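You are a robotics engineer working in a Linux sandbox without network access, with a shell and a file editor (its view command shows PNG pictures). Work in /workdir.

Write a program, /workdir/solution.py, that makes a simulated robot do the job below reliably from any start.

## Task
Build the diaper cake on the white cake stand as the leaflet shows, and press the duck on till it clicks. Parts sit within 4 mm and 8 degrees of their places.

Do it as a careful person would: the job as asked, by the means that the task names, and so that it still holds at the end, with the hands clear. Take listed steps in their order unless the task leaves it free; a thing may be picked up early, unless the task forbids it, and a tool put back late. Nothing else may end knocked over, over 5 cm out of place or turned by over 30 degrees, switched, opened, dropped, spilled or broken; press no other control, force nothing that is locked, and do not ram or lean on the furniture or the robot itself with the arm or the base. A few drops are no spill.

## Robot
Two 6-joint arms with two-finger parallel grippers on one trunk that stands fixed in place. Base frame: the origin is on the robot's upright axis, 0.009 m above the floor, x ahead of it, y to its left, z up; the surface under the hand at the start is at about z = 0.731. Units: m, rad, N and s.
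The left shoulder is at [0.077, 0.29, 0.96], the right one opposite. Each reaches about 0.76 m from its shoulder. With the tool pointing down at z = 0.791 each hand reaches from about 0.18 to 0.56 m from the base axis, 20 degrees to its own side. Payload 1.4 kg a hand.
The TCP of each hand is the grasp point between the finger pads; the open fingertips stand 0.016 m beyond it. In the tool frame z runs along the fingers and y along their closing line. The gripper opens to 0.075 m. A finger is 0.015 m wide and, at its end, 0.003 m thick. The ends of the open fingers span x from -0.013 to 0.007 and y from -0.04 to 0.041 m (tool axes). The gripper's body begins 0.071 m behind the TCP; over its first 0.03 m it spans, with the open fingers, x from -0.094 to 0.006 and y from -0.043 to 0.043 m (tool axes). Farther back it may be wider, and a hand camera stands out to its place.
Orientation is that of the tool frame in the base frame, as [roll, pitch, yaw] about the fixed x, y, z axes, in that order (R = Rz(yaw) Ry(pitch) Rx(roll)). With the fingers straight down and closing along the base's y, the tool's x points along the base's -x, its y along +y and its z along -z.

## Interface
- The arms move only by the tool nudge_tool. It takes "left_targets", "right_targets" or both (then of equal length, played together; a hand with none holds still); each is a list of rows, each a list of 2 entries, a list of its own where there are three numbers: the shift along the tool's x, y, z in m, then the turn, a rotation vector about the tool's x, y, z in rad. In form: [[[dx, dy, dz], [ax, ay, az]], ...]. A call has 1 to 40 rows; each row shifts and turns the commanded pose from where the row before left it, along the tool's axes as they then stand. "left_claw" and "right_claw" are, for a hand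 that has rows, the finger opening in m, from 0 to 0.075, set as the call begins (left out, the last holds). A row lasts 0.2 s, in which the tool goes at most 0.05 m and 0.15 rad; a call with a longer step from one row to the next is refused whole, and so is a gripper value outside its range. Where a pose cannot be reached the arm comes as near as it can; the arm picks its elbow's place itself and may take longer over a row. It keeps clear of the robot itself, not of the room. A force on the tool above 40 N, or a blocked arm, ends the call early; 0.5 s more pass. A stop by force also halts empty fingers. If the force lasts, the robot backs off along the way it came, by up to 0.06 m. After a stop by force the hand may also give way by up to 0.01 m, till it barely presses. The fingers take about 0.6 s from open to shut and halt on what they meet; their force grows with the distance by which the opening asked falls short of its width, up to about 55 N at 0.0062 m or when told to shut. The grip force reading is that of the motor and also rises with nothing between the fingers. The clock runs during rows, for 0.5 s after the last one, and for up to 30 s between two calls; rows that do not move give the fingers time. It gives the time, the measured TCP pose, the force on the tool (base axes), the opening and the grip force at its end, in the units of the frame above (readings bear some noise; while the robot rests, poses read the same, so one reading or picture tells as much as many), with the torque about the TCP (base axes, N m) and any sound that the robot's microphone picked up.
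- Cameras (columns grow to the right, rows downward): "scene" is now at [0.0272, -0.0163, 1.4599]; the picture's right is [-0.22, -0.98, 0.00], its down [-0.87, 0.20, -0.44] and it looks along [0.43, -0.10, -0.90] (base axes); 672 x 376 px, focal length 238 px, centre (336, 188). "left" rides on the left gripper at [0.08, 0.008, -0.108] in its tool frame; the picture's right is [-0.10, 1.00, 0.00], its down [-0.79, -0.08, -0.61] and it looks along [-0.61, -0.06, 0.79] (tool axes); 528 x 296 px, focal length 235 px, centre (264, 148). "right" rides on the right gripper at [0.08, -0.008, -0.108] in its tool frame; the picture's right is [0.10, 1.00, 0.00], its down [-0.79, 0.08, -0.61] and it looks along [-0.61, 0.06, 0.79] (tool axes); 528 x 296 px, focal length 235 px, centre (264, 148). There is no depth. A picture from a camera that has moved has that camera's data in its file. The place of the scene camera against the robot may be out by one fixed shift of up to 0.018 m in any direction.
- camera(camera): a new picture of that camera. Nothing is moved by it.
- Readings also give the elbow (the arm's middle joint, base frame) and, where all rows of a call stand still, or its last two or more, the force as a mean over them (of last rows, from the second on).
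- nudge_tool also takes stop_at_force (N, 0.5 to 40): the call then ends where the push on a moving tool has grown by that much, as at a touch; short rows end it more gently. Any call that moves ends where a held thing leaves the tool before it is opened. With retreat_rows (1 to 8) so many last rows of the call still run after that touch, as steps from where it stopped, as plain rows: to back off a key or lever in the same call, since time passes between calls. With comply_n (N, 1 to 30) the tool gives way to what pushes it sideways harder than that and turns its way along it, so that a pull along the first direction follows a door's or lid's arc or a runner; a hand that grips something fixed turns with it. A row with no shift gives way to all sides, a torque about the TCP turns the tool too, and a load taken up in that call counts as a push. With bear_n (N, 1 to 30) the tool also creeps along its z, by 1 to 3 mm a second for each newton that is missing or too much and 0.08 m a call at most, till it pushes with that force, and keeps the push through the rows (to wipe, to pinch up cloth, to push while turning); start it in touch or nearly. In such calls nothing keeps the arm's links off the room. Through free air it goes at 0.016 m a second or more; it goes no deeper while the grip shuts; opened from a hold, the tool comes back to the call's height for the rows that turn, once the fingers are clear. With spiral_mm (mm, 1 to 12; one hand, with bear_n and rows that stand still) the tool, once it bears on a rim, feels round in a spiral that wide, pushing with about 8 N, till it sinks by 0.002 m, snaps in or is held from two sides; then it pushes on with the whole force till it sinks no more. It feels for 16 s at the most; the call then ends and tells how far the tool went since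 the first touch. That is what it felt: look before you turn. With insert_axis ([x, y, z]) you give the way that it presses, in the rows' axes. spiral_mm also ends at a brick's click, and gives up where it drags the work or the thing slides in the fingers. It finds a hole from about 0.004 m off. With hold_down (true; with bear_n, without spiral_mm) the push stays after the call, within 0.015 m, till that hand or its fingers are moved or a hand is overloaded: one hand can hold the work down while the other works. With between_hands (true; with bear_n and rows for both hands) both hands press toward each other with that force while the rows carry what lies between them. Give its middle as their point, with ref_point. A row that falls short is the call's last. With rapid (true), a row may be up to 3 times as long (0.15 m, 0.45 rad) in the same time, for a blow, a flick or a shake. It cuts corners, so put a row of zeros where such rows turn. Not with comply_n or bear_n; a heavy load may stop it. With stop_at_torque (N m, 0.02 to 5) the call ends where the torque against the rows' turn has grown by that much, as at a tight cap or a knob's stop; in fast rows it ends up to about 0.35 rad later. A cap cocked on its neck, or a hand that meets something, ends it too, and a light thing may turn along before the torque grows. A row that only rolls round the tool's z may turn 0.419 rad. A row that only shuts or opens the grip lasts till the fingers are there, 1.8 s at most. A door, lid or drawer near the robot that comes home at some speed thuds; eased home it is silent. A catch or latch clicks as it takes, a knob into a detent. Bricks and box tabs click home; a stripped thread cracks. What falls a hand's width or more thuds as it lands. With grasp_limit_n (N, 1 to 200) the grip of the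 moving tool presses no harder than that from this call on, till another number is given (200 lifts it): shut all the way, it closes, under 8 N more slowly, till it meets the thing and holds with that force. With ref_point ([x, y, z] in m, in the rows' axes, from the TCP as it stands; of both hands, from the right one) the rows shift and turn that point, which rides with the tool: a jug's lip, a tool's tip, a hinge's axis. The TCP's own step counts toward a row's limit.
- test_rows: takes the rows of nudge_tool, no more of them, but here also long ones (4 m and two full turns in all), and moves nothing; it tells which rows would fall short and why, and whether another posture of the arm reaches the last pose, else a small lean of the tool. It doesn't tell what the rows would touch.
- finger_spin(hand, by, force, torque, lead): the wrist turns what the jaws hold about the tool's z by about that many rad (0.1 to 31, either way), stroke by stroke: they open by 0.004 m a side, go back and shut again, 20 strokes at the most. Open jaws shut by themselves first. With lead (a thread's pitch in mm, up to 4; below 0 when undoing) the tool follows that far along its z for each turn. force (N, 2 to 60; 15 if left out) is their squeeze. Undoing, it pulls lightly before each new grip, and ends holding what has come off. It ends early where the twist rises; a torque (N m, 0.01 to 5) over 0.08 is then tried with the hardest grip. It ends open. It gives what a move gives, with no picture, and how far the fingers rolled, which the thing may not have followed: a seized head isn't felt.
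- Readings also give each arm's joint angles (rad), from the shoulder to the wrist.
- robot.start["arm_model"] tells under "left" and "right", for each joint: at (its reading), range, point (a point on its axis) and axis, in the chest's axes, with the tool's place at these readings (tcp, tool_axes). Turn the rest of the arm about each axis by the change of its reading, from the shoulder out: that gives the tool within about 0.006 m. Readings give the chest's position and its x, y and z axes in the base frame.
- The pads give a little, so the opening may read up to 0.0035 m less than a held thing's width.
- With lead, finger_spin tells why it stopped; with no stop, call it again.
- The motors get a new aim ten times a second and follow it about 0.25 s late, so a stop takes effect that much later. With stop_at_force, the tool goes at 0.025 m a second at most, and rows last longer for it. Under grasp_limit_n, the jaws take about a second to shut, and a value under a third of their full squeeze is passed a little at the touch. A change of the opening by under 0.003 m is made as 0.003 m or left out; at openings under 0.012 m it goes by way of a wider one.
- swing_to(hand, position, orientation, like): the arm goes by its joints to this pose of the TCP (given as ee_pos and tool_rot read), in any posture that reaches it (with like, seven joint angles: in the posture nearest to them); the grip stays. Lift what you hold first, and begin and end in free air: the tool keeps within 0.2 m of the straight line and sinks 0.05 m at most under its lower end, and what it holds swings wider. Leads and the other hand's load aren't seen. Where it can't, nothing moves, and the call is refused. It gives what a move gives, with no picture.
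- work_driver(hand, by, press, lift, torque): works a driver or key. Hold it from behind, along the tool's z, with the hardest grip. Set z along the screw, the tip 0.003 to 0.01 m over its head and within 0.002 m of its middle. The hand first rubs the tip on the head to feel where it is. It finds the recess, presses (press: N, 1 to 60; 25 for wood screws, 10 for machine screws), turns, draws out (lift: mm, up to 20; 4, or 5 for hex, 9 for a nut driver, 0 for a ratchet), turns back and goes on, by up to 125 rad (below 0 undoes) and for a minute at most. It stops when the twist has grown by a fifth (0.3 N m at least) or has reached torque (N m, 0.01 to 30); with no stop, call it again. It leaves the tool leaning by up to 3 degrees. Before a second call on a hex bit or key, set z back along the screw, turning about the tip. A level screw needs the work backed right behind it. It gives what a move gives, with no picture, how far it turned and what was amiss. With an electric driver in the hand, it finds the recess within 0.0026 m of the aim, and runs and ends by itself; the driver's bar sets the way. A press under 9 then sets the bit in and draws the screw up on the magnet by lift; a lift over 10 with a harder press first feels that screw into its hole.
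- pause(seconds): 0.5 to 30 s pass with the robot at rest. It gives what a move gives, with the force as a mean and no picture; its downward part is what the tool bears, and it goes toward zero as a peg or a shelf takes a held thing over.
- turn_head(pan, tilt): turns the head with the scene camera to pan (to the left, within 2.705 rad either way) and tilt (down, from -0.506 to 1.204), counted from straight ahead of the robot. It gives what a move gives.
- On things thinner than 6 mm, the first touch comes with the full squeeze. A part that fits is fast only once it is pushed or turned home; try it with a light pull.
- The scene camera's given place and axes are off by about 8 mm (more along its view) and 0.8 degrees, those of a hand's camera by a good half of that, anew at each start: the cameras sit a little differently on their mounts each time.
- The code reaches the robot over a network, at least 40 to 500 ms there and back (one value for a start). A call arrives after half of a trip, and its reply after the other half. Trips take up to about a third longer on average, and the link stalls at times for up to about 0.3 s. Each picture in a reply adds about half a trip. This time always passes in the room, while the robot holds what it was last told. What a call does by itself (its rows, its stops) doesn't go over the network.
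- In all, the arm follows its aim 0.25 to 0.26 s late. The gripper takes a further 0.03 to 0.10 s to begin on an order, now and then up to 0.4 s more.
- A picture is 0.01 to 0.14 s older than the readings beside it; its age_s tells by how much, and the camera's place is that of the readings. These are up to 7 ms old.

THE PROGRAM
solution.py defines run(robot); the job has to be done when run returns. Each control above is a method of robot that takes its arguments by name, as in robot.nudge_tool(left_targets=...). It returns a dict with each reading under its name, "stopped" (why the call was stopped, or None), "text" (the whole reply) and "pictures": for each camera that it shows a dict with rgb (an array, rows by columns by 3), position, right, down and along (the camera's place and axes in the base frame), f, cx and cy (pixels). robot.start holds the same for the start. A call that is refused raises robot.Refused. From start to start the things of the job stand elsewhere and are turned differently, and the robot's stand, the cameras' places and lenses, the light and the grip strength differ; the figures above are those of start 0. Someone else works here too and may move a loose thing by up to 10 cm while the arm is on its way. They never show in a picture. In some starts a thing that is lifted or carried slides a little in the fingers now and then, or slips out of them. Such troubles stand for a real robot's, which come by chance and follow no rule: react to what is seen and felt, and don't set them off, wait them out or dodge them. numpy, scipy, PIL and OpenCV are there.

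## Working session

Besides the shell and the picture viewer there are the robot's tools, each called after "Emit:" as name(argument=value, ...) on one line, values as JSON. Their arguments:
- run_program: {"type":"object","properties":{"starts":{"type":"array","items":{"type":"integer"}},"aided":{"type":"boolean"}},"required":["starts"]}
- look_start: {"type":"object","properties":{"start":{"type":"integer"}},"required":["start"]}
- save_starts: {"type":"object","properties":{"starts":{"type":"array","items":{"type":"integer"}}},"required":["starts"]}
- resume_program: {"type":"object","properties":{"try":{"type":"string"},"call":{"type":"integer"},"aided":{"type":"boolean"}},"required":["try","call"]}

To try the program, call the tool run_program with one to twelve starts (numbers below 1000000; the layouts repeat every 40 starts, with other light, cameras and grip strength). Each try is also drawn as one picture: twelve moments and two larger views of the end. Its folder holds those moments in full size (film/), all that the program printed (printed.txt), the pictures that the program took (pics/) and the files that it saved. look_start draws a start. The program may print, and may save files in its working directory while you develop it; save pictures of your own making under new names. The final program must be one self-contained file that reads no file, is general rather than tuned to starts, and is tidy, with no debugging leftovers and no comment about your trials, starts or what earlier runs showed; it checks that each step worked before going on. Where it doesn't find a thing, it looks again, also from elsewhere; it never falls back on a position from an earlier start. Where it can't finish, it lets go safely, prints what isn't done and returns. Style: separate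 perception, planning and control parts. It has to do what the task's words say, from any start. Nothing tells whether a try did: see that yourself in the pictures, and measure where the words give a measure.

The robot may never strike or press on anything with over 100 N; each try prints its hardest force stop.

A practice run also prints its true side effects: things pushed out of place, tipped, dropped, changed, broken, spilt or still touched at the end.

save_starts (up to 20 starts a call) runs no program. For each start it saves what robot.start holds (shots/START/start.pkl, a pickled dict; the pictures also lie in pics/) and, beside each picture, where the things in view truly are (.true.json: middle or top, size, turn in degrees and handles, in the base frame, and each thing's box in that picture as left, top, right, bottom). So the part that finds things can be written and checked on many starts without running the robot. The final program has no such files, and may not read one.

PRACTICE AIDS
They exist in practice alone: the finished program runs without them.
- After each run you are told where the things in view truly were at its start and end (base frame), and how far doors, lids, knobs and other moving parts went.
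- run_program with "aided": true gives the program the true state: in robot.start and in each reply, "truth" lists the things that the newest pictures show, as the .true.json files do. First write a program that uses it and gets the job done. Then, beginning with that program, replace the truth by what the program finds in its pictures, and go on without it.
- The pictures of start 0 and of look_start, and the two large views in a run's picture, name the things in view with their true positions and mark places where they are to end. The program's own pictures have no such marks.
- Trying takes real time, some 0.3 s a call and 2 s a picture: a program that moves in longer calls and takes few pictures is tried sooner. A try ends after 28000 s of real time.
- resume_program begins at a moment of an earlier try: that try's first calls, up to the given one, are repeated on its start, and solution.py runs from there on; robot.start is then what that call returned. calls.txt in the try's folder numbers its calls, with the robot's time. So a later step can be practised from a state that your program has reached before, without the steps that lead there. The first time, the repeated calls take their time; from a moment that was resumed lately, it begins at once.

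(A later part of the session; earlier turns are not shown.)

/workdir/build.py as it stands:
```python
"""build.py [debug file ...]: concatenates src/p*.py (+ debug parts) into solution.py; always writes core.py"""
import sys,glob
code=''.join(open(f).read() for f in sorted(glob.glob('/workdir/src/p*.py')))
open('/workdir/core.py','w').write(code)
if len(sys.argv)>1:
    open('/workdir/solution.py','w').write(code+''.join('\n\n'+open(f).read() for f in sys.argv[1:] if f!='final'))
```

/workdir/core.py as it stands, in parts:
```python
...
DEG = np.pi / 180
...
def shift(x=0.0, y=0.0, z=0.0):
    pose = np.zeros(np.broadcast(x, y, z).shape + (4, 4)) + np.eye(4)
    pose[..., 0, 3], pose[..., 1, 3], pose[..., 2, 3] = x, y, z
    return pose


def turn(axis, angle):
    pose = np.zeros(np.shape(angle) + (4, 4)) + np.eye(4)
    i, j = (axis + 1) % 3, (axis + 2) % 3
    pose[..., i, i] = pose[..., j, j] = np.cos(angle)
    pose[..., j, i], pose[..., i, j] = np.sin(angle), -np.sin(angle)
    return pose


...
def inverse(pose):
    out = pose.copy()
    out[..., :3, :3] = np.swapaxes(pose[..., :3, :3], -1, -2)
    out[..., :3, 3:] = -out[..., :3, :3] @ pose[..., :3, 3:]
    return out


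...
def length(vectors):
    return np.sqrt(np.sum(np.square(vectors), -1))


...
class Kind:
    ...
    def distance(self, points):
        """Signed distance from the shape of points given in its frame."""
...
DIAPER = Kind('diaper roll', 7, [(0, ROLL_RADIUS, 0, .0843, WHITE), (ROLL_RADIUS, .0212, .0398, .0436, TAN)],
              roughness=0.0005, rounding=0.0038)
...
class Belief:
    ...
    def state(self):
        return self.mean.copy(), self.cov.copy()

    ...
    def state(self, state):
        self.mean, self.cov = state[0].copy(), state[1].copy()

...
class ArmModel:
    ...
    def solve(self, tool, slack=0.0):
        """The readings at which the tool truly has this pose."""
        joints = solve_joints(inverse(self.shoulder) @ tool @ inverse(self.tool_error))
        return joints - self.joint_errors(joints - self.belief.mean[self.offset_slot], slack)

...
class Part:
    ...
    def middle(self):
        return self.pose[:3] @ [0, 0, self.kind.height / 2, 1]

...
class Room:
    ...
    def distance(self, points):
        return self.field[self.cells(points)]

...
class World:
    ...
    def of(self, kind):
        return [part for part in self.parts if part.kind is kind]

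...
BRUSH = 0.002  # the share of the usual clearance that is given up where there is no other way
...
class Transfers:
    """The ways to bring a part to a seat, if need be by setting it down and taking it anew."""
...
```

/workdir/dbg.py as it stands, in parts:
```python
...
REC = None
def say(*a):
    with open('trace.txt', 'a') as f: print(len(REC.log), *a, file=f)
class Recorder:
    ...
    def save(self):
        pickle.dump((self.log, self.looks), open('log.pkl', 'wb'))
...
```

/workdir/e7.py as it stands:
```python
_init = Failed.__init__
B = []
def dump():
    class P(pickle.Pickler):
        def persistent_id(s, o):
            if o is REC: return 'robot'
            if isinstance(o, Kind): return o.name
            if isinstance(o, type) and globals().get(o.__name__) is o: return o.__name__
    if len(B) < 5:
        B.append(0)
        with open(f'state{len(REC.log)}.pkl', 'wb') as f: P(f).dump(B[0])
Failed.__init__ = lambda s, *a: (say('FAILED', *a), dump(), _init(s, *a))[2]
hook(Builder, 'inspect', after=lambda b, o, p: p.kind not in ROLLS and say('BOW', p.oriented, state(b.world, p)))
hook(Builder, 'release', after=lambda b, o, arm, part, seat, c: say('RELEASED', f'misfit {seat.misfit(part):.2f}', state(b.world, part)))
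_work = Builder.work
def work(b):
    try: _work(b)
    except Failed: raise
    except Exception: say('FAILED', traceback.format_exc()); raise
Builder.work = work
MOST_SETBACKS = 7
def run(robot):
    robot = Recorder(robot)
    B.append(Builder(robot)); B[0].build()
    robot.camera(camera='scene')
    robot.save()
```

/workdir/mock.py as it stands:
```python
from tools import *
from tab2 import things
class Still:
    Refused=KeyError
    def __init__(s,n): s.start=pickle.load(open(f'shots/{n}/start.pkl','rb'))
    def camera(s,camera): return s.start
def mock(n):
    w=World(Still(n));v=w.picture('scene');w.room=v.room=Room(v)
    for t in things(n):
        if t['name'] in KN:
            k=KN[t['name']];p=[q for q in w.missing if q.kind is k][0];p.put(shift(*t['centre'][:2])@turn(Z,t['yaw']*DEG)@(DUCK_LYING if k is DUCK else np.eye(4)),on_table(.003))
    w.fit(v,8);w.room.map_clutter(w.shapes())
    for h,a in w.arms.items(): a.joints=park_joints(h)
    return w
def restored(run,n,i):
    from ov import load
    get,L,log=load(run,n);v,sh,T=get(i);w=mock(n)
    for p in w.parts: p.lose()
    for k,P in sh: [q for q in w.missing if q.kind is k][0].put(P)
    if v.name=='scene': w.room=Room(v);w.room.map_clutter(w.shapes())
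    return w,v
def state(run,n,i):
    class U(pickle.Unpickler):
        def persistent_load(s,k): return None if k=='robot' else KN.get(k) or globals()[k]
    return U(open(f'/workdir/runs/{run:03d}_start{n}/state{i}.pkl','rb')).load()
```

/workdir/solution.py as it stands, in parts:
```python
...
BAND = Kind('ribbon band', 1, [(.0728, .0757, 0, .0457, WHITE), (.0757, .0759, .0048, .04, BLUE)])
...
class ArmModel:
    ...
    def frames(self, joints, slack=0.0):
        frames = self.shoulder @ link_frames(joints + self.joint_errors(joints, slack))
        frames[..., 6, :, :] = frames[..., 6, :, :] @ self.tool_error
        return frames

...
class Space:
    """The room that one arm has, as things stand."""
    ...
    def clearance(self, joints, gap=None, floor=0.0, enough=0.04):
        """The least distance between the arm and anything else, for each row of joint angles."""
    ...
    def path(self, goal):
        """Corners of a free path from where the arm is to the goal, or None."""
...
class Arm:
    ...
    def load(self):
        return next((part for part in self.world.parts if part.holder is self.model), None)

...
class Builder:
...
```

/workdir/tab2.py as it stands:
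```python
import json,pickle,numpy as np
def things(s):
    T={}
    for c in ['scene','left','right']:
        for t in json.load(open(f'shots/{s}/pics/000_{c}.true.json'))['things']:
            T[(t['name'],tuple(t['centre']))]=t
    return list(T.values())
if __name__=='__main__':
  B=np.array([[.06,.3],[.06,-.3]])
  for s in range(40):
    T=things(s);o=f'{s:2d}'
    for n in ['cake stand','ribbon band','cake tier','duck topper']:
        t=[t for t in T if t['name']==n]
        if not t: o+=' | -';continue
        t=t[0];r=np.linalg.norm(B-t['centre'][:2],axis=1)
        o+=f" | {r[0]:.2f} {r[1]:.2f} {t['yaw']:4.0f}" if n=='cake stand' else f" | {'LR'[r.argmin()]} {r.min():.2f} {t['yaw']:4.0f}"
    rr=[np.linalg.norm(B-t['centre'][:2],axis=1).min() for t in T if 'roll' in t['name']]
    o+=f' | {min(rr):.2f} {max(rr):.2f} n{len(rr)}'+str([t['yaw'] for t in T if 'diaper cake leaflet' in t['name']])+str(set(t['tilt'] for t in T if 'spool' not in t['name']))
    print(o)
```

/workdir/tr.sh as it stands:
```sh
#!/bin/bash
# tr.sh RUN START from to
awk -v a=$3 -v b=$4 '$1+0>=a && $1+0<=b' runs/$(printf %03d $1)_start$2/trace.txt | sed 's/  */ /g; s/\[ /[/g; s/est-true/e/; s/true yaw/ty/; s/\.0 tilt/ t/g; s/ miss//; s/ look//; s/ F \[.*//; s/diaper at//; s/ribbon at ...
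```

```bash
cd /workdir && cat src/p2_world.py
```

```text
def templates(kind):
    """For each way in which the kind rests on the table, the usual one first: its pose there,
    the yaws to try (counted from the line of sight), groups of points with the colour that they
    show, and groups of points just outside it."""
    whole, near = round_angles(16), np.pi + np.linspace(-1, 1, 7)
    if kind is STAND:
        inside = [(circle(.09, PLATE_TOP, whole[2:-1]), WHITE), (circle(.05, DISC_TOP, near), WHITE),
                  (grid([0], [-.014, 0, .014], [.025, .045]), WOOD)]
        return [(np.eye(4), [0], inside, np.split(circle(.114, PLATE_TOP / 2, whole), 2))]
    if kind in RINGS:
        radius = kind.tubes[-1][1]
        inside = [(np.vstack([circle(radius, z, near) for z in (.016, .03)]), BLUE),
                  (circle(radius - .003, .035, near + np.pi), WHITE)]
        outside = np.vstack([circle(kind.radius + .01, 0, near), circle(radius + .012, kind.height, near + np.pi)])
        return [(np.eye(4), [0], inside, [outside, circle(kind.radius + .01, .01, whole[[4, 5, 11, 12]])])]
    if kind is DUCK:
        inside = [(grid([-.015, 0, .015], [0], [.031]), YELLOW), (grid([.008, .016], [0], [.054]), YELLOW)]
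        profile = np.array([[x, 0, z] for x, z in ((.025, .002), (-.025, .002), (0, -.016), (.042, .03),
                                                   (-.044, .025), (-.016, .064), (.014, .078))])
        socket = (grid([-.006, 0, .006], [0], [.004]), BLUE)
        return ([(rest, round_angles(24), inside + [socket], [profile, profile])
                 for rest in (DUCK_LYING, mirrored(DUCK_LYING))]
                + [(np.eye(4), round_angles(24), inside, np.split(circle(.045, .03, whole), 2))])
    colour = kind.tubes[0][4]
    upright = (np.eye(4), [0], [(np.vstack([circle(.018, z, near[1::2]) for z in (.01, .022)]), colour),
                                (np.vstack([grid([0], [-.013, .013], [.066, .08]), [[.013, 0, .083]]]), colour)],
               [np.vstack([grid([0], [y], [0, .03, .06, .08]), [[.02, y * .7, .085], [.03, 0, .085]]])
                for y in (-.028, .028)] + [circle(.03, 0, near[::3])])
    lying = (ROLL_LYING, np.arange(90, 270, 15) * DEG,
             [(grid([0], [-.012, .012], [z, z + .022]), colour) for z in (.008, .055)],
             [grid([0], [y], [.01, .042, .075]) for y in (-.036, .036)]
             + [grid([0], [-.014, .014], [z]) for z in (-.024, .109)])
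    return [upright, lying]


def detect(view, kind, template, spots, known):
    """The best (score, pose) of the template on the table near these spots, with the pixels of the
    known shapes left out."""
    rest, yaws, inside, outside = template
    usable = view.clear & ~covered(view, known)

    def likeness(poses, points, colour, unseen):
        row, column = view.index(view.project(carry(poses, points)))
        return np.where(usable[row, column], view.colours[row, column, colour], unseen).mean(1)

    def scores(places):
        poses = shift(*places[:, :2].T) @ turn(Z, heading(places[:, :2] - view.eye[:2]) + places[:, 2]) @ rest
        within = [likeness(poses, points, colour, .25) for points, colour in inside]
        around = [.25 + .75 * likeness(poses, points, WOOD, .7) - .25 * likeness(poses, points, inside[0][1], 0)
                  for points in outside]
        return np.prod(within, 0) * np.sqrt(np.prod(np.maximum(around, 0), 0)), poses

    def explained(pose):
        """How much of its colours a pose accounts for, less what it wrongly covers."""
        in_sight, area, matching, _ = presence(view, (kind, pose), known)
        return area * in_sight * (matching - .5)

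    if len(yaws) > 1:
        row, column = view.index(view.project(np.c_[spots, np.full(len(spots), ROLL_RADIUS)]))
        spots = spots[usable[row, column] & (view.colours[row, column, inside[0][1]] > .5)]
    if not len(spots):
        return 0.0, np.eye(4)
    places = np.c_[np.repeat(spots, len(yaws), 0), np.tile(yaws, len(spots))]
    places = places[np.argsort(-scores(places)[0])[:30]]
    fine = grid(np.linspace(-.004, .004, 5), np.linspace(-.004, .004, 5), [0])
    total, poses = scores((places[:, None] + fine).reshape(-1, 3))
    tops = total.reshape(len(places), -1).argmax(1) + len(fine) * np.arange(len(places))
    rivals = []
    for top in tops[total[tops] >= (.55 if len(yaws) > 1 else 1) * total.max()]:
        alike = (abs(total - total[top]) <= .07 * total[top]) & (length((poses - poses[top]).reshape(-1, 16)) < .01)
        rivals.append(shift(*poses[alike, :3, 3].mean(0) - poses[top, :3, 3]) @ poses[top])
    return total.max(), max(rivals, key=explained)


def covered(view, shapes):
    """Which pixels the shapes cover, each taken as its convex pieces."""
    mask = np.zeros(view.screen.shape, np.uint8)
    for kind, pose in shapes:
        clouds = [np.vstack([circle(outer, z, round_angles(24)) for z in (bottom, top)])
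                  for _, outer, bottom, top, _ in kind.tubes]
        ball = grid(*[[-1, -.35, .35, 1]] * 3)
        clouds += [carry(frame, ball / length(ball)[:, None] * half) for frame, half, _ in kind.eggs]
        for cloud in clouds:
            if view.depth(carry(pose, cloud)).min() > .02:
                cv2.fillConvexPoly(mask, cv2.convexHull(np.rint(view.project(carry(pose, cloud))).astype(np.int32)), 1)
    return cv2.dilate(mask, np.ones((3, 3), np.uint8)) > 0


class Room:
    """The table and all that is not a part, as the scene camera sees them."""
    CELL = 0.01
    LOW, HIGH = np.array([-.2, -1, 0]), np.array([1.1, 1, .7])
    CLUTTER_HEIGHT = 0.28

    def __init__(self, view):
        self.view = view
        self.wood = cv2.morphologyEx((view.colours[..., WOOD] > .6).astype(np.uint8), cv2.MORPH_OPEN, np.ones((3, 3)))
        _, labels, stats, _ = cv2.connectedComponentsWithStats(self.wood)
        large = (labels > 0) & (stats[labels, cv2.CC_STAT_AREA] > 1500)
        corners = cv2.convexHull(np.argwhere(large)[:, ::-1].astype(np.int32))
        hull = cv2.fillConvexPoly(np.zeros_like(self.wood), corners, 1)
        self.axes = [np.arange(low, high, self.CELL) for low, high in zip(self.LOW, self.HIGH)]
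        self.floor = grid(*self.axes[:2], [0]).reshape(len(self.axes[X]), -1, 3)
        self.table = hull[view.index(view.project(self.floor))] > 0
        self.table &= (abs(view.project(self.floor) - view.centre) < view.centre).all(-1)
        self.spots = self.floor[self.table][:, :2]
        self.inland = ndimage.distance_transform_edt(self.table, self.CELL)  # how far the table's edge is
        self.bare, self.field, self.free = self.table, None, None

    def map_clutter(self, shapes):
        """Takes whatever on the table is neither wood nor a part to be as tall as the view allows."""
        view = self.view
        strange = (self.wood == 0) & view.clear & ~ndimage.binary_dilation(covered(view, shapes), iterations=2)
        strange = ndimage.binary_closing(ndimage.binary_opening(strange, np.ones((5, 5))), np.ones((9, 9)))
        cells = grid(*self.axes).reshape(self.floor.shape[:2] + (-1, 3))
        solid = np.logical_and.accumulate(strange[view.index(view.project(cells))], 2)
        solid &= (self.table & (body_distance(self.floor) > .02))[..., None] & (cells[..., Z] < self.CLUTTER_HEIGHT)
        self.field = ndimage.distance_transform_edt(~solid, self.CELL).astype(np.float32) - self.CELL / 2
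        seen = view.shows(view.project(self.floor))
        self.bare = self.table & ~solid[..., 0]
        self.free = ndimage.distance_transform_edt(self.bare & seen, self.CELL)[self.table]

    def cells(self, points):
        cell = np.rint((points - self.LOW) / self.CELL).clip(0, [len(axis) - 1 for axis in self.axes]).astype(int)
        return cell[..., X], cell[..., Y], cell[..., Z]

    def distance(self, points):
        return self.field[self.cells(points)]

    def brink(self, points, margin):
        """How much nearer the points are to the table's edge than this margin."""
        return np.maximum(margin - self.inland[self.cells(points)[:2]], 0)

    def shows_table(self, eye, rays):
        """Which rays end on the bare table, rather than on the pale wall, floor or leaflet."""
        return self.bare[self.cells(eye - rays * eye[Z] / np.minimum(rays[:, Z:], -1e-3))[:2]]


class Explanation(NamedTuple):
    """Something that may have happened unnoticed, and what it takes to believe it."""
    witnesses: list  # the parts whose outlines tell of it
    allow: Callable  # loosens the belief accordingly
    needless: float = 0.85  # the share of those outlines with which it is not even tried
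    reach: int = 36  # how many pixels away the outlines are then looked for
    least_gain: int = 8  # how many more of their points have to be found
    least_share: float = 0.45


WORK_AREA = 0.45  # how far from the stand parts are likely to be


class World:
    """What is known about the arms and the parts, and the looking that keeps it up to date."""

    def __init__(self, robot):
        self.robot, self.belief = robot, Belief()
        self.arms = {side: ArmModel(self.belief, side) for side in SIDES}
        self.head_slot = self.belief.new_slot(all_ways(.012, .012))
        self.belief.loosen([self.head_slot] + [arm.shoulder_slot for arm in self.arms.values()], [0, 0, .007, 0, 0, 0])
        self.inventory = [Part(self.belief, kind) for kind in KINDS for _ in range(kind.count)]
        self.stand, self.room = self.inventory[0], None
        self.clicked = False  # whether the duck has been heard to click
        self.balances = {name: np.zeros(2) for name in ('scene', *SIDES)}
        self.read(robot.start)
        for side, arm in self.arms.items():
            tool = arm.nominal_shoulder @ link_frames(arm.joints)[6]
            arm.mount = inverse(tool) @ View(robot.start['pictures'][side], side, self.balances[side]).pose

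    def read(self, reply):
        for side, arm in self.arms.items():
            tool = make_pose(reply[side + '_ee_pos'], Rotation.from_euler('xyz', reply[side + '_tool_rot']))
            joints = solve_joints(inverse(arm.nominal_shoulder) @ shift(z=-TABLE_HEIGHT) @ tool)
            arm.loosen(.0012 * np.sqrt(abs(joints - arm.joints)))
            arm.joints, arm.gap = joints, reply[side + '_finger_gap']
        if any(sound in (reply.get('heard') or '') for sound in ('click', 'snap')):
            self.clicked |= any(length(duck.middle - self.stand.middle - [0, 0, .128]) < .02 for duck in self.of(DUCK))

    @property
    def parts(self):
        return [part for part in self.inventory if part.anchor is not None]

    @property
    def missing(self):
        return [part for part in self.inventory if part.anchor is None]

    @property
    def cake(self):
        return [part for part in self.parts if part.seat or part is self.stand]

    def of(self, kind):
        return [part for part in self.parts if part.kind is kind]

    def shapes(self, without=()):
        return [(part.kind, part.pose) for part in self.parts if part not in without]

    def camera(self, view):
        """The true pose of the view's camera, and how the belief moves it."""
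        if view.name in self.arms:
            arm = self.arms[view.name]
            return arm.tool @ arm.mount, arm.effect()
        pose = displaced(view.told_pose, self.belief.mean[self.head_slot])
        return pose, self.belief.effect(self.head_slot, pose[:3, 3])

    def picture(self, name):
        view = View(self.robot.camera(camera=name)['pictures'][name], name, self.balances[name], self.room)
        view.pose = self.camera(view)[0]
        pieces = [piece + [0, 0, 0, .0003 if arm.side == name else .002 if arm.calibrated else .012]
                  for arm in self.arms.values() for piece in arm.pieces()[:3 if arm.side == name else None]]
        if view.eye[X] < SHELF_BALLS[:, X].max():
            pieces.append(SHELF_BALLS + [0, 0, self.arms['left'].shoulder[Z, 3], 0])
        view.hide(pieces)
        return view

    def fit(self, view, limit=18):
        return fit_outlines(self.belief, view, lambda: self.camera(view), self.parts, limit)

    def gone(self, view):
        """The parts in whose place the view shows bare table. A laden stand is never given up."""
        shapes, gone = self.shapes(), []
        for part, shape in zip(self.parts, shapes):
            (in_sight, _, _, bare), (edges, share) = presence(view, shape, shapes), borne_out(view.support, [part])
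            if in_sight > .25 and bare > .78 - .4 * in_sight and (edges < 20 or share < .6):
                gone.append(part)
        return [part for part in gone if not part.holder and (part is not self.stand or len(self.cake) == 1)]

    def adopt(self, part, pose):
        part.put(pose)
        if self.of(STAND) and part.lost_at and length((pose - part.lost_at.pose)[:3, 3]) < .8 * part.kind.radius:
            part.seat = part.lost_at
        part.loosen(part.doubt * (.5 if part.seat else 2.5))
        touches = self.of(STAND) and length((pose - self.stand.pose)[:3, 3]) < STAND.radius + part.kind.radius
        if touches and part.kind in RINGS:  # it may lean on the stand
            part.loosen([0, 0, .004, .07, .07, 0])

    def fallen_poses(self, view, part):
        """Where a part that went missing at or on the way to its seat may be, other than on the table."""
        seat = part.lost_at
        if not seat or not self.of(STAND) or any(other.seat is seat for other in self.parts):
            return []
        slides = shift(*grid(*[np.arange(-.05, .051, .004)] * 2).T)
        return [slides[best_motion(view, [(BAND, seat.pose)], slides)] @ seat.pose if part.kind is BAND else seat.pose]

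    def in_work_area(self, spots):
        return length(spots - self.stand.middle[:2]) < WORK_AREA if self.of(STAND) else length(spots) < np.inf

    def open_spots(self):
        """The spots of the table that the stand does not cover."""
        spots = self.room.spots
        return spots[length(spots - self.stand.middle[:2]) > STAND.radius + .01] if self.of(STAND) else spots

    def candidates(self, view, part):
        """The (likelihood, pose) pairs at which the view may show a missing part."""
        found, spots = [(.3, pose) for pose in self.fallen_poses(view, part)], self.open_spots()
        near = spots[self.in_work_area(spots)]
        for template, weight in zip(templates(part.kind), (1, .8, .8)):
            known = self.shapes()
            for area in (near, near, spots):
                score, pose = detect(view, part.kind, template, area, known)
                known.append((part.kind, pose))
                found += [(score * weight * (1 if self.in_work_area(pose[:2, 3]) else .4), pose)] * int(score > .15)
        return found

    def merit(self, view, part, pose):
        """How well a close view and the overview bear out the part near this pose, or 0 if it is not
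        to be trusted. Much else is white, so a diaper roll also has to stand out from the table.
        Seen lengthwise a lying roll looks much like a standing one, which is the likelier."""
        before = self.belief.state
        self.adopt(part, pose)
        edges, share = self.fit(view, 10)[part]
        shape, trusted, overview = (part.kind, part.pose), edges > 25 and share > .65, self.room.view
        overview.pose = self.camera(overview)[0]
        in_sight, _, matching, _ = presence(overview, shape, self.shapes())
        matching = .9 if in_sight < .5 or part.seat else matching
        if not part.seat:
            trusted &= presence(view, shape, self.shapes())[2] > .72 and matching > .5
        if part.kind is DIAPER and not part.seat:
            trusted &= share > .75 and enclosure(view, shape) > (13 if self.in_work_area(pose[:2, 3]) else 27)
        self.belief.state = before
        view.pose = self.camera(view)[0]
        part.lose()
        return trusted * (share + matching + .1 * (part.kind in ROLLS) * pose[Z, Z])

    def search(self, view):
        """Forgets the parts that are gone from their places, and looks for all that are missing.
        Returns the (kind, spot) pairs that deserve a closer look, the likeliest first."""
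        close, hunches, spots = view.name != 'scene', [], []
        for part in self.gone(view):
            part.lose()
        self.room.bare = self.room.table  # a missing part has been mapped as clutter
        for part in self.missing:
            if not close and part.kind is not DUCK:
                score, pose = detect(view, part.kind, templates(part.kind)[0], self.open_spots(), self.shapes())
                if score > (.68 if part.kind is DIAPER else .55):
                    self.adopt(part, pose)
        for part in self.missing:
            if all(part.kind is not kind for _, kind, _ in hunches):
                found = self.candidates(view, part)
                merits = [close and self.merit(view, part, pose) for _, pose in found]
                if any(merits):
                    self.adopt(part, found[np.argmax(merits)][1])
                else:
                    hunches += [(score, part.kind, pose) for score, pose in found]
        if self.parts:
            self.fit(view, 10 if close else 3)
        self.room.map_clutter(self.shapes())
        for _, kind, pose in sorted(hunches, key=lambda hunch: -hunch[0]):
            spot = pose[:2] @ [0, 0, kind.height / 2, 1]
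            if all(length(spot - other) > .06 or kind is not sought for sought, other in spots):
                spots.append((kind, spot))
        return spots

    def survey(self):
        """Takes stock of the table with the scene camera. The arms should be out of its way."""
        view = self.look('scene', self.stand) if self.stand in self.parts else self.picture('scene')
        self.room = view.room = Room(view)
        return self.search(view)

    def loosen_cake(self, whole, each=0.0):
        """Allows for the stand having slid and turned with all that is on it, and for that having shifted."""
        self.belief.loosen([part.slot for part in self.cake], on_table(whole))
        spin = np.zeros(len(self.belief.mean))
        for part in self.cake:
            spin[part.slot] = 5 * whole * np.r_[np.cross([0, 0, 1], part.middle - self.stand.middle), 0, 0, 1]
            part.loosen(on_table(each * bool(part.seat)))
        self.belief.cov += np.outer(spin, spin)

    def follow_cake(self, view):
        """Shifts the whole cake to where the view shows it."""
        steps = grid(*[np.arange(-.12, .121, .005)] * 2, [0])
        best = best_motion(view, [(part.kind, part.pose) for part in self.cake], shift(*steps.T))
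        for part in self.cake:
            self.belief.mean[part.slot[:3]] += steps[best]
        self.loosen_cake(.006)

    def explanations(self, view, suspect):
        """What may have happened if some parts fit the view badly, the likeliest first."""
        if view.name in self.arms:
            yield Explanation(self.parts, lambda: self.arms[view.name].loosen(.008), reach=30, least_gain=28)
        if suspect is self.stand:
            if borne_out(view.support, self.cake)[0] > 40:
                yield Explanation(self.cake, lambda: self.loosen_cake(.008), least_gain=15, least_share=.6)
                yield Explanation(self.cake, lambda: self.follow_cake(view), .5, 18, least_gain=40, least_share=.75)
        elif suspect and suspect.holder and suspect.holder.side != view.name:
            yield Explanation([suspect], lambda: suspect.holder.loosen(.01), reach=30)
        elif suspect:
            least, far = (.7, all_ways(.004, .1)) if suspect.seat else (.45, 0)
            yield Explanation([suspect], lambda: suspect.loosen(suspect.doubt), least_share=least)
            yield Explanation([suspect], lambda: suspect.loosen(2.5 * suspect.doubt + far), .6, 70, least_share=least)
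        for part in self.parts:
            if part not in (suspect, self.stand) and not part.holder and view.support[part][0] > 30:
                yield Explanation([part], lambda: part.loosen(part.doubt), .45, least_share=.7)

    def look(self, name, suspect=None):
        """Corrects the belief by a new picture. The suspect part may have been moved or have slid in
        the fingers; that is believed if the picture then fits clearly better."""
        view = self.picture(name)
        if name in self.arms and not self.arms[name].calibrated:
            turning, cov = self.arms[name].effect()[3:], self.belief.cov
            gain = cov @ turning.T @ np.linalg.inv(turning @ cov @ turning.T + np.eye(3) * .01 ** 2)
            self.belief.mean += gain @ rough_turn(view, self.shapes())
            self.arms[name].calibrated = True
        prior = self.belief.state
        view.support = self.fit(view)
        for witnesses, allow, needless, reach, least_gain, least_share in self.explanations(view, suspect):
            share = borne_out(view.support, witnesses)[1]
            if share < needless:
                best, self.belief.state = self.belief.state, prior
                view.pose = self.camera(view)[0]
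                allow()
                loosened, support = self.belief.state, self.fit(view, reach)
                edges, new_share = borne_out(support, witnesses)
                if new_share > max(share + max(.1 if witnesses[1:] else .15, least_gain / max(edges, 1)), least_share):
                    view.support, prior = support, loosened
                else:
                    self.belief.state = best
        view.pose = self.camera(view)[0]
        return view
```

```bash
cd /workdir && cp solution.py final_v2.py && cp -r src src_v6 && cat > e11.py <<'EOF'
_travel = Arm.travel
def travel(a, goal, **k):
    if a.load:
        dump()
        space = Space(a.world, a.model, with_other_arm=True, with_load=True); path = space.path(goal)
        if path is not None:
            c = [a.model.joints] + list(path)
            for p, q in zip(c, c[1:]): say('   seg', (a.model.frames(q)[6] @ a.load.local)[:3, 3] * 1e3, 'min clear', space.clearance(np.linspace(p, q, 60)).min() * 1e3)
    return _travel(a, goal, **k)
Arm.travel = travel
_fill = Builder.fill
def fill(b, kind, seats):
    if kind is not BAND: raise KeyboardInterrupt
    _fill(b, kind, seats)
Builder.fill = fill
MOST_SETBACKS = 2
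_run = run
def run(robot):
    try: _run(robot)
    except KeyboardInterrupt: REC.save()
EOF
python build.py dbg.py e11.py
```

```text
(no output)
```

Emit:
run_program(starts=[1019], aided=true)

```text
start 1019: the program ran to its end; ended at 20 s after 12 calls; force stops 0; side effects: none; picture: runs/046_start1019/film.png
truly, at the start (base frame, m): cake stand middle [0.517, -0.23, 0.84], turned -84.0 degrees; ribbon band middle [0.638, -0.008, 0.758], turned -96.0 degrees; cake tier middle [0.726, -0.399, 0.757], turned -179.0 degrees; diaper roll middle [0.507, 0.083, 0.777], turned 152.0 degrees; diaper roll middle [0.503, 0.01, 0.777], turned -12.0 degrees; diaper roll middle [0.449, 0.193, 0.777], turned 123.0 degrees; diaper roll middle [0.434, 0.068, 0.777], turned -40.0 degrees; diaper roll middle [0.525, 0.27, 0.777], turned -17.0 degrees; diaper roll middle [0.552, 0.194, 0.777], turned 157.0 degrees; diaper roll middle [0.639, 0.167, 0.777], turned -7.0 degrees; terry roll middle [0.295, -0.556, 0.777], turned 77.0 degrees; terry roll middle [0.464, -0.485, 0.777], turned 71.0 degrees; terry roll middle [0.319, -0.287, 0.777], turned -160.0 degrees; terry roll middle [0.335, -0.127, 0.777], turned 16.0 degrees; duck topper middle [0.461, -0.598, 0.751], turned 124.0 degrees; wide purple spool middle [0.532, 0.469, 0.769], turned -9.0 degrees
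truly, at the end (base frame, m): cake stand middle [0.517, -0.23, 0.84], turned -84.0 degrees; ribbon band middle [0.638, -0.008, 0.758], turned -96.0 degrees; cake tier middle [0.726, -0.399, 0.757], turned -179.0 degrees; diaper roll middle [0.507, 0.083, 0.777], turned 152.0 degrees; diaper roll middle [0.503, 0.01, 0.777], turned -12.0 degrees; diaper roll middle [0.449, 0.193, 0.777], turned 123.0 degrees; diaper roll middle [0.434, 0.068, 0.777], turned -40.0 degrees; diaper roll middle [0.525, 0.27, 0.777], turned -17.0 degrees; diaper roll middle [0.552, 0.194, 0.777], turned 157.0 degrees; diaper roll middle [0.639, 0.167, 0.777], turned -7.0 degrees; terry roll middle [0.295, -0.556, 0.777], turned 77.0 degrees; terry roll middle [0.464, -0.485, 0.777], turned 71.0 degrees; terry roll middle [0.319, -0.287, 0.777], turned -160.0 degrees; terry roll middle [0.335, -0.127, 0.777], turned 16.0 degrees; duck topper middle [0.461, -0.598, 0.751], turned 124.0 degrees; wide purple spool middle [0.532, 0.469, 0.769], turned -9.0 degrees
Setback: 'NoneType' object has no attribute 'looks'
Setback: 'NoneType' object has no attribute 'looks'
Not done: ribbon band: 1 of 1 not in place; diaper roll: 7 of 7 not in place; cake tier: 1 of 1 not in place; terry roll: 4 of 4 not in place; duck topper: 1 of 1 not in place; the duck has not clicked
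```

```bash
cd /workdir && python build.py dbg.py e7.py e11.py
```

```text
(no output)
```

Emit:
run_program(starts=[1019], aided=true)

```text
start 1019: the program ran to its end; ended at 239 s after 100 calls; force stops 0; side effects: none; picture: runs/047_start1019/film.png
truly, at the start (base frame, m): cake stand middle [0.517, -0.23, 0.84], turned -84.0 degrees; ribbon band middle [0.638, -0.008, 0.758], turned -96.0 degrees; cake tier middle [0.726, -0.399, 0.757], turned -179.0 degrees; diaper roll middle [0.507, 0.083, 0.777], turned 152.0 degrees; diaper roll middle [0.503, 0.01, 0.777], turned -12.0 degrees; diaper roll middle [0.449, 0.193, 0.777], turned 123.0 degrees; diaper roll middle [0.434, 0.068, 0.777], turned -40.0 degrees; diaper roll middle [0.525, 0.27, 0.777], turned -17.0 degrees; diaper roll middle [0.552, 0.194, 0.777], turned 157.0 degrees; diaper roll middle [0.639, 0.167, 0.777], turned -7.0 degrees; terry roll middle [0.295, -0.556, 0.777], turned 77.0 degrees; terry roll middle [0.464, -0.485, 0.777], turned 71.0 degrees; terry roll middle [0.319, -0.287, 0.777], turned -160.0 degrees; terry roll middle [0.335, -0.127, 0.777], turned 16.0 degrees; duck topper middle [0.461, -0.598, 0.751], turned 124.0 degrees; wide purple spool middle [0.532, 0.469, 0.769], turned -9.0 degrees
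truly, at the end (base frame, m): cake stand middle [0.517, -0.23, 0.84], turned -84.0 degrees; ribbon band middle [0.519, -0.231, 0.774], turned 51.0 degrees; cake tier middle [0.726, -0.399, 0.757], turned -179.0 degrees; diaper roll middle [0.507, 0.083, 0.777], turned 152.0 degrees; diaper roll middle [0.503, 0.01, 0.777], turned -12.0 degrees; diaper roll middle [0.449, 0.193, 0.777], turned 123.0 degrees; diaper roll middle [0.434, 0.068, 0.777], turned -40.0 degrees; diaper roll middle [0.525, 0.27, 0.777], turned -17.0 degrees; diaper roll middle [0.552, 0.194, 0.777], turned 157.0 degrees; diaper roll middle [0.639, 0.167, 0.777], turned -7.0 degrees; terry roll middle [0.295, -0.556, 0.777], turned 77.0 degrees; terry roll middle [0.464, -0.485, 0.777], turned 71.0 degrees; terry roll middle [0.319, -0.287, 0.777], turned -160.0 degrees; terry roll middle [0.335, -0.127, 0.777], turned 16.0 degrees; duck topper middle [0.461, -0.598, 0.751], turned 124.0 degrees; diaper cake leaflet middle [0.878, -0.046, 0.868], turned -102.0 degrees
```

```bash
cd /workdir && ./tr.sh 47 1019 24 140 | grep -v -E "glide|settle" | head -70; ls runs/047_start1019
```

```text
26 left all 493 0.97 
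26 left all 0 0.00 
29 right all 494 0.97 
29 BOW True  [124.5 222.9 22.8] yaw -95 tilt 0.0 e [0.5 1.2 -0.2] ty -96 t 0
29 PICK right ribbon band [631. -9. 23.] pitch 42 q [0.5 1.1 1.1 0.3 0.4 0.7] t=85 cpu=48
31 scene all 541 0.94 part 38 1.00  [123.9 223.5 22.8] yaw -95 tilt 0.0 e [-0.1 1.8 -0.2] ty -96 t 0
32 right all 453 0.98 part 267 1.00  [124.2 222.4 22.8] yaw -95 tilt 0.0 e [0.2 0.7 -0.2] ty -96 t 0
41 grip (0, 25) 0.003 27.5
43 right all 375 0.99 part 177 1.00  [118.2 218. 39.2] yaw -94 tilt 1.6 e [0.2 0.3 -0.8] ty -95 t 1
43 PLACE table [580. -500. 0.] yaw -80
43 seg [623.3 -30.5 43.4] min clear 13.3375025
43 seg [623.3 -30.5 73.4] min clear 35.48505
43 seg [623.3 -30.5 103.4] min clear 35.48505
43 seg [623.3 -30.5 133.4] min clear 40.0
43 seg [608.3 -190.7 220.7] min clear 31.990192
43 seg [592.7 -487.3 127. ] min clear 21.0
43 seg [592.7 -487.3 97. ] min clear 40.0
43 seg [580. -500. 71.] min clear 27.209429
43 seg [580. -500. 41.] min clear 27.209429
45 right all 178 1.00 part 178 1.00  [72.3 -266.6 65.1] yaw -80 tilt 0.2 e [-3.7 -0.1 -1.9] ty -81 t 1
49 grip (np.float64(0.029),) 0.0292 0.0
52 right all 410 0.98 part 342 1.00  [76.7 -269.6 22.8] yaw -80 tilt 0.0 e [-2.2 -2.1 -0.2] ty -81 t 0
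52 RELEASED misfit 0.71  [76.7 -269.6 22.8] yaw -80 tilt 0.0 e [-2.2 -2.1 -0.2] ty -81 t 0
54 right all 480 0.99 part 230 0.99  [77.1 -268.3 22.8] yaw -80 tilt 0.0 e [-1.8 -0.7 -0.2] ty -81 t 0
56 right all 581 0.96 part 300 0.96  [77.5 -268.1 22.8] yaw -80 tilt 0.0 e [-1.4 -0.6 -0.2] ty -81 t 0
56 BOW True  [77.5 -268.1 22.8] yaw -82 tilt 0.0 e [-1.4 -0.6 -0.2] ty -81 t 0
56 PICK right ribbon band [583. -501. 23.] pitch 42 q [-0.2 1.1 1. 0.3 0.4 0.7] t=130 cpu=50
58 scene all 485 0.99 part 26 0.99  [77.4 -267.3 22.8] yaw -82 tilt 0.0 e [-1.6 0.2 -0.2] ty -81 t 0
59 right all 384 0.96 part 185 1.00  [78.2 -267.7 22.8] yaw -82 tilt 0.0 e [-0.8 -0.2 -0.2] ty -81 t 0
69 grip (0, 25) 0.0033 27.8
71 right all 337 0.90 part 113 1.00  [77.6 -264. 50.2] yaw -83 tilt 0.9 e [-2.4 0.7 -0.8] ty -83 t 0
71 PLACE cake [0. 0. 16.] yaw 51
71 seg [583.9 -494.6 58.3] min clear 23.444695
71 seg [583.9 -494.6 88.3] min clear 31.086197
71 seg [583.9 -494.6 118.3] min clear 34.036846
71 seg [597. -467.5 331.4] min clear 40.0
71 seg [505.7 -232.5 233. ] min clear 23.541725
75 scene all 463 0.97 part 64 1.00  [2.2 -2.6 259. ] yaw 51 tilt 1.0 e [-0.5 0.5 -0. ] ty 51 t 1
76 right all 202 0.95 part 98 1.00  [3.5 -3.3 257.9] yaw 50 tilt 1.0 e [0.9 -0.1 -1.1] ty 51 t 1
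77 left all 655 0.97 part 72 1.00  [3.9 -3.1 258.7] yaw 51 tilt 1.0 e [1.2 0. -0.3] ty 51 t 1
80 right all 328 0.99 part 85 1.00  [3.7 0.7 53.8] yaw 51 tilt 0.3 e [0.1 -0.2 -0.2] ty 51 t 0
81 left all 574 0.96 part 143 0.98  [3.8 0.9 53.9] yaw 51 tilt 0.2 e [0.1 0.1 -0.1] ty 51 t 0
91 right all 353 0.98 part 98 1.00  [0.3 0.1 40.4] yaw 51 tilt 0.0 e [0.6 -0.8 -0.6] ty 51 t 1
92 left all 610 0.96 part 141 0.98  [0.2 0.2 40.5] yaw 51 tilt 0.1 e [0.6 -0.7 -0.5] ty 51 t 1
93 grip (np.float64(0.029),) 0.0292 0.0
96 right all 492 0.97 part 138 1.00  [0.2 0.5 38.8] yaw 51 tilt 0.0 e [0.5 -0.4 -0.2] ty 51 t 0
97 left all 661 0.96 part 170 0.98  [0.2 0.9 38.8] yaw 51 tilt 0.0 e [0.6 0. -0.2] ty 51 t 0
97 RELEASED misfit 0.24  [0.2 0.9 38.8] yaw 51 tilt 0.0 e [0.6 0. -0.2] ty 51 t 0
100 right all 507 0.93 part 123 0.85  [0.2 0.9 38.8] yaw 51 tilt 0.0 e [0.5 -0. -0.2] ty 51 t 0
100 BOW True  [0.2 0.9 38.8] yaw 51 tilt 0.0 e [0.5 -0. -0.2] ty 51 t 0
calls.txt
film
film.png
log.pkl
pics
printed.txt
solution.py
state43.pkl
state71.pkl
trace.txt
```

```bash
cd /workdir; sed -n 40,47p runs/047_start1019/calls.txt; cat > t_pth.py <<'EOF'
from mock import *
import core
b=state(47,1019,43);w=b.world;a=b.arms['right'];m=a.model
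log,looks=pickle.load(open('runs/047_start1019/log.pkl','rb'))
band=a.load
goal=m.solve(shift(.58,-.5,.041)@turn(Z,-80*DEG)@inverse(band.local))
q0=m.joints.copy();rng=np.random.default_rng(1)
for k in range(12):
    m.joints=q0+rng.normal(size=6)*.01
    sp=Space(w,m,with_other_arm=True,with_load=True);path=sp.path(goal+rng.normal(size=6)*.02)
    c=[m.joints]+list(path);dense=np.vstack([np.linspace(p,q,60) for p,q in zip(c,c[1:])])
    P=(m.frames(dense)[:,6]@band.local)[:,:3,3];d=length(P[:,:2]-w.stand.middle[:2]);i=d.argmin()
    print(k,len(path),'min clear %.1f'%(sp.clearance(dense[60:]).min()*1e3),'nearest to dowel',round(d[i]*1e3),(P[i]*1e3).round(), 'top',P[:,2].max().round(3))
EOF
python t_pth.py; ls runs | grep -E "start(181|141|101|61|21|221)$"
```

```text
40 124.5 s nudge_tool
41 127.3 s nudge_tool
42 129.2 s nudge_tool
43 129.5 s camera
44 137.2 s nudge_tool
45 137.5 s camera
46 139.4 s nudge_tool
47 141.1 s nudge_tool
0 9 min clear 20.7 nearest to dowel 105 [ 609. -213.  228.] top 0.25
1 9 min clear 21.0 nearest to dowel 110 [ 614. -210.  219.] top 0.223
2 8 min clear 18.6 nearest to dowel 104 [ 608. -212.  219.] top 0.226
3 8 min clear 21.0 nearest to dowel 112 [ 615. -207.  218.] top 0.224
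4 9 min clear 21.0 nearest to dowel 114 [ 620. -221.  231.] top 0.253
5 9 min clear 21.0 nearest to dowel 106 [ 611. -213.  215.] top 0.221
6 9 min clear 21.0 nearest to dowel 109 [ 614. -213.  213.] top 0.221
7 9 min clear 21.0 nearest to dowel 109 [ 613. -207.  211.] top 0.217
8 10 min clear 14.8 nearest to dowel 98 [ 603. -215.  222.] top 0.229
9 9 min clear 21.0 nearest to dowel 108 [ 613. -214.  216.] top 0.225
10 8 min clear 21.0 nearest to dowel 106 [ 608. -203.  214.] top 0.232
11 8 min clear 21.0 nearest to dowel 107 [ 611. -207.  232.] top 0.253
019_start21
020_start21
024_start61
025_start101
030_start221
042_start141
042_start181
042_start221
044_start181
```

Emit:
save_starts(starts=[1021])

```text
shots/1021: start.pkl, pics/000_scene.true.json, pics/000_right.true.json, pics/000_left.true.json
```

View /workdir/runs/045_start1021/film.png

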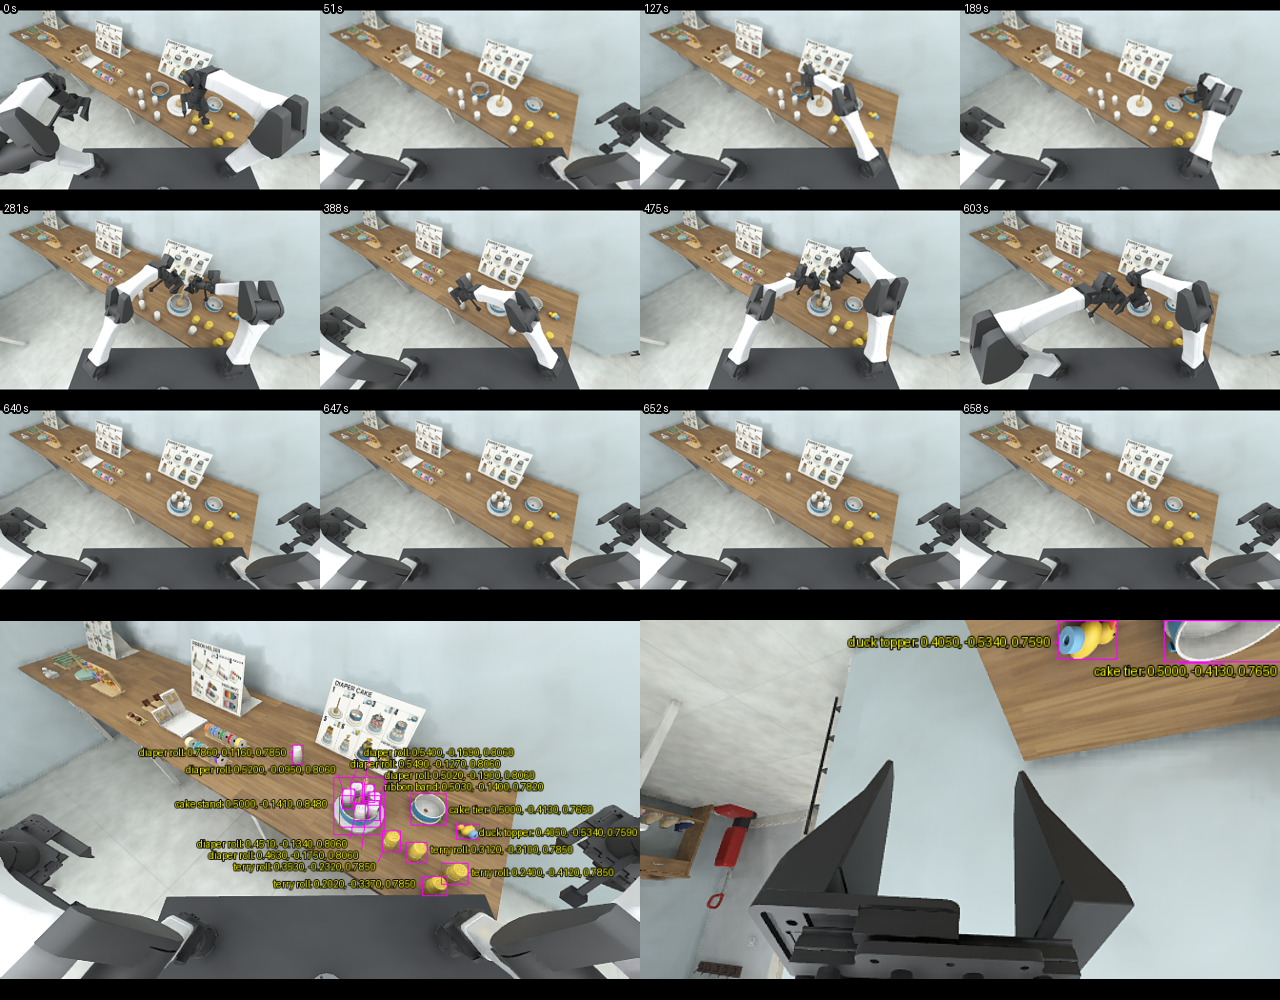

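```bash
cd /workdir && ls shots | tr '\n' ' '; cat > t_fr.py <<'EOF'
from mock import *
import sys
for n in (21,1021):
    w=mock(n)
    p=max(w.of(DIAPER),key=lambda p:p.middle[0]);print(n,p.middle.round(3),[t['centre'] for t in things(n) if 'diaper' in t['name'] and t['centre'][0]>.7],'room',w.room.distance(p.middle+np.array([[0,0,0],[0,0,.04],[.02,0,.04]])))
    others=[q for q in w.parts if q.kind in (DIAPER,BAND) and q is not p]
    for br in (0,BRUSH):
        t=Transfers(w,p,others,brush=br);print(br,t.take.min((0,2)).round(1))
    f=w.room.field;w.room.field=f*0+1
    for br in (0,BRUSH):
        t=Transfers(w,p,others,brush=br);print('no clutter',br,t.take.min((0,2)).round(1))
EOF
python t_fr.py
```

```text
0 1 10 1021 103 105 11 12 13 134 14 15 16 17 18 19 2 20 21 22 23 24 25 26 27 28 29 3 30 31 32 33 34 35 36 37 38 39 4 5 6 7 8 84 86 88 9 90 95 96 97 98 99 21 [0.59 0.31 0.04] [] room [0.38 0.38 0.37]
0 [inf 2.8 0.3 0.5 0.7 1.  inf 5.9 1.3 1.5 1.7 1.9 2.2 2.6]
0.002 [inf 2.8 0.3 0.5 0.7 1.  inf 5.9 1.3 1.5 1.7 1.9 2.2 2.6]
no clutter 0 [inf 2.8 0.3 0.5 0.7 1.  inf 5.9 1.3 1.5 1.7 1.9 2.2 2.6]
no clutter 0.002 [inf 2.8 0.3 0.5 0.7 1.  inf 5.9 1.3 1.5 1.7 1.9 2.2 2.6]
1021 [0.79 0.12 0.04] [[0.786, 0.116, 0.785]] room [0.15 0.15 0.14]
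0 [inf inf inf inf inf inf inf inf inf inf inf inf inf 4.6]
0.002 [inf inf inf inf inf inf inf inf inf inf inf inf inf 4.6]
no clutter 0 [inf inf inf inf inf inf inf inf inf inf inf inf inf 4.6]
no clutter 0.002 [inf inf inf inf inf inf inf inf inf inf inf inf inf 4.6]
```

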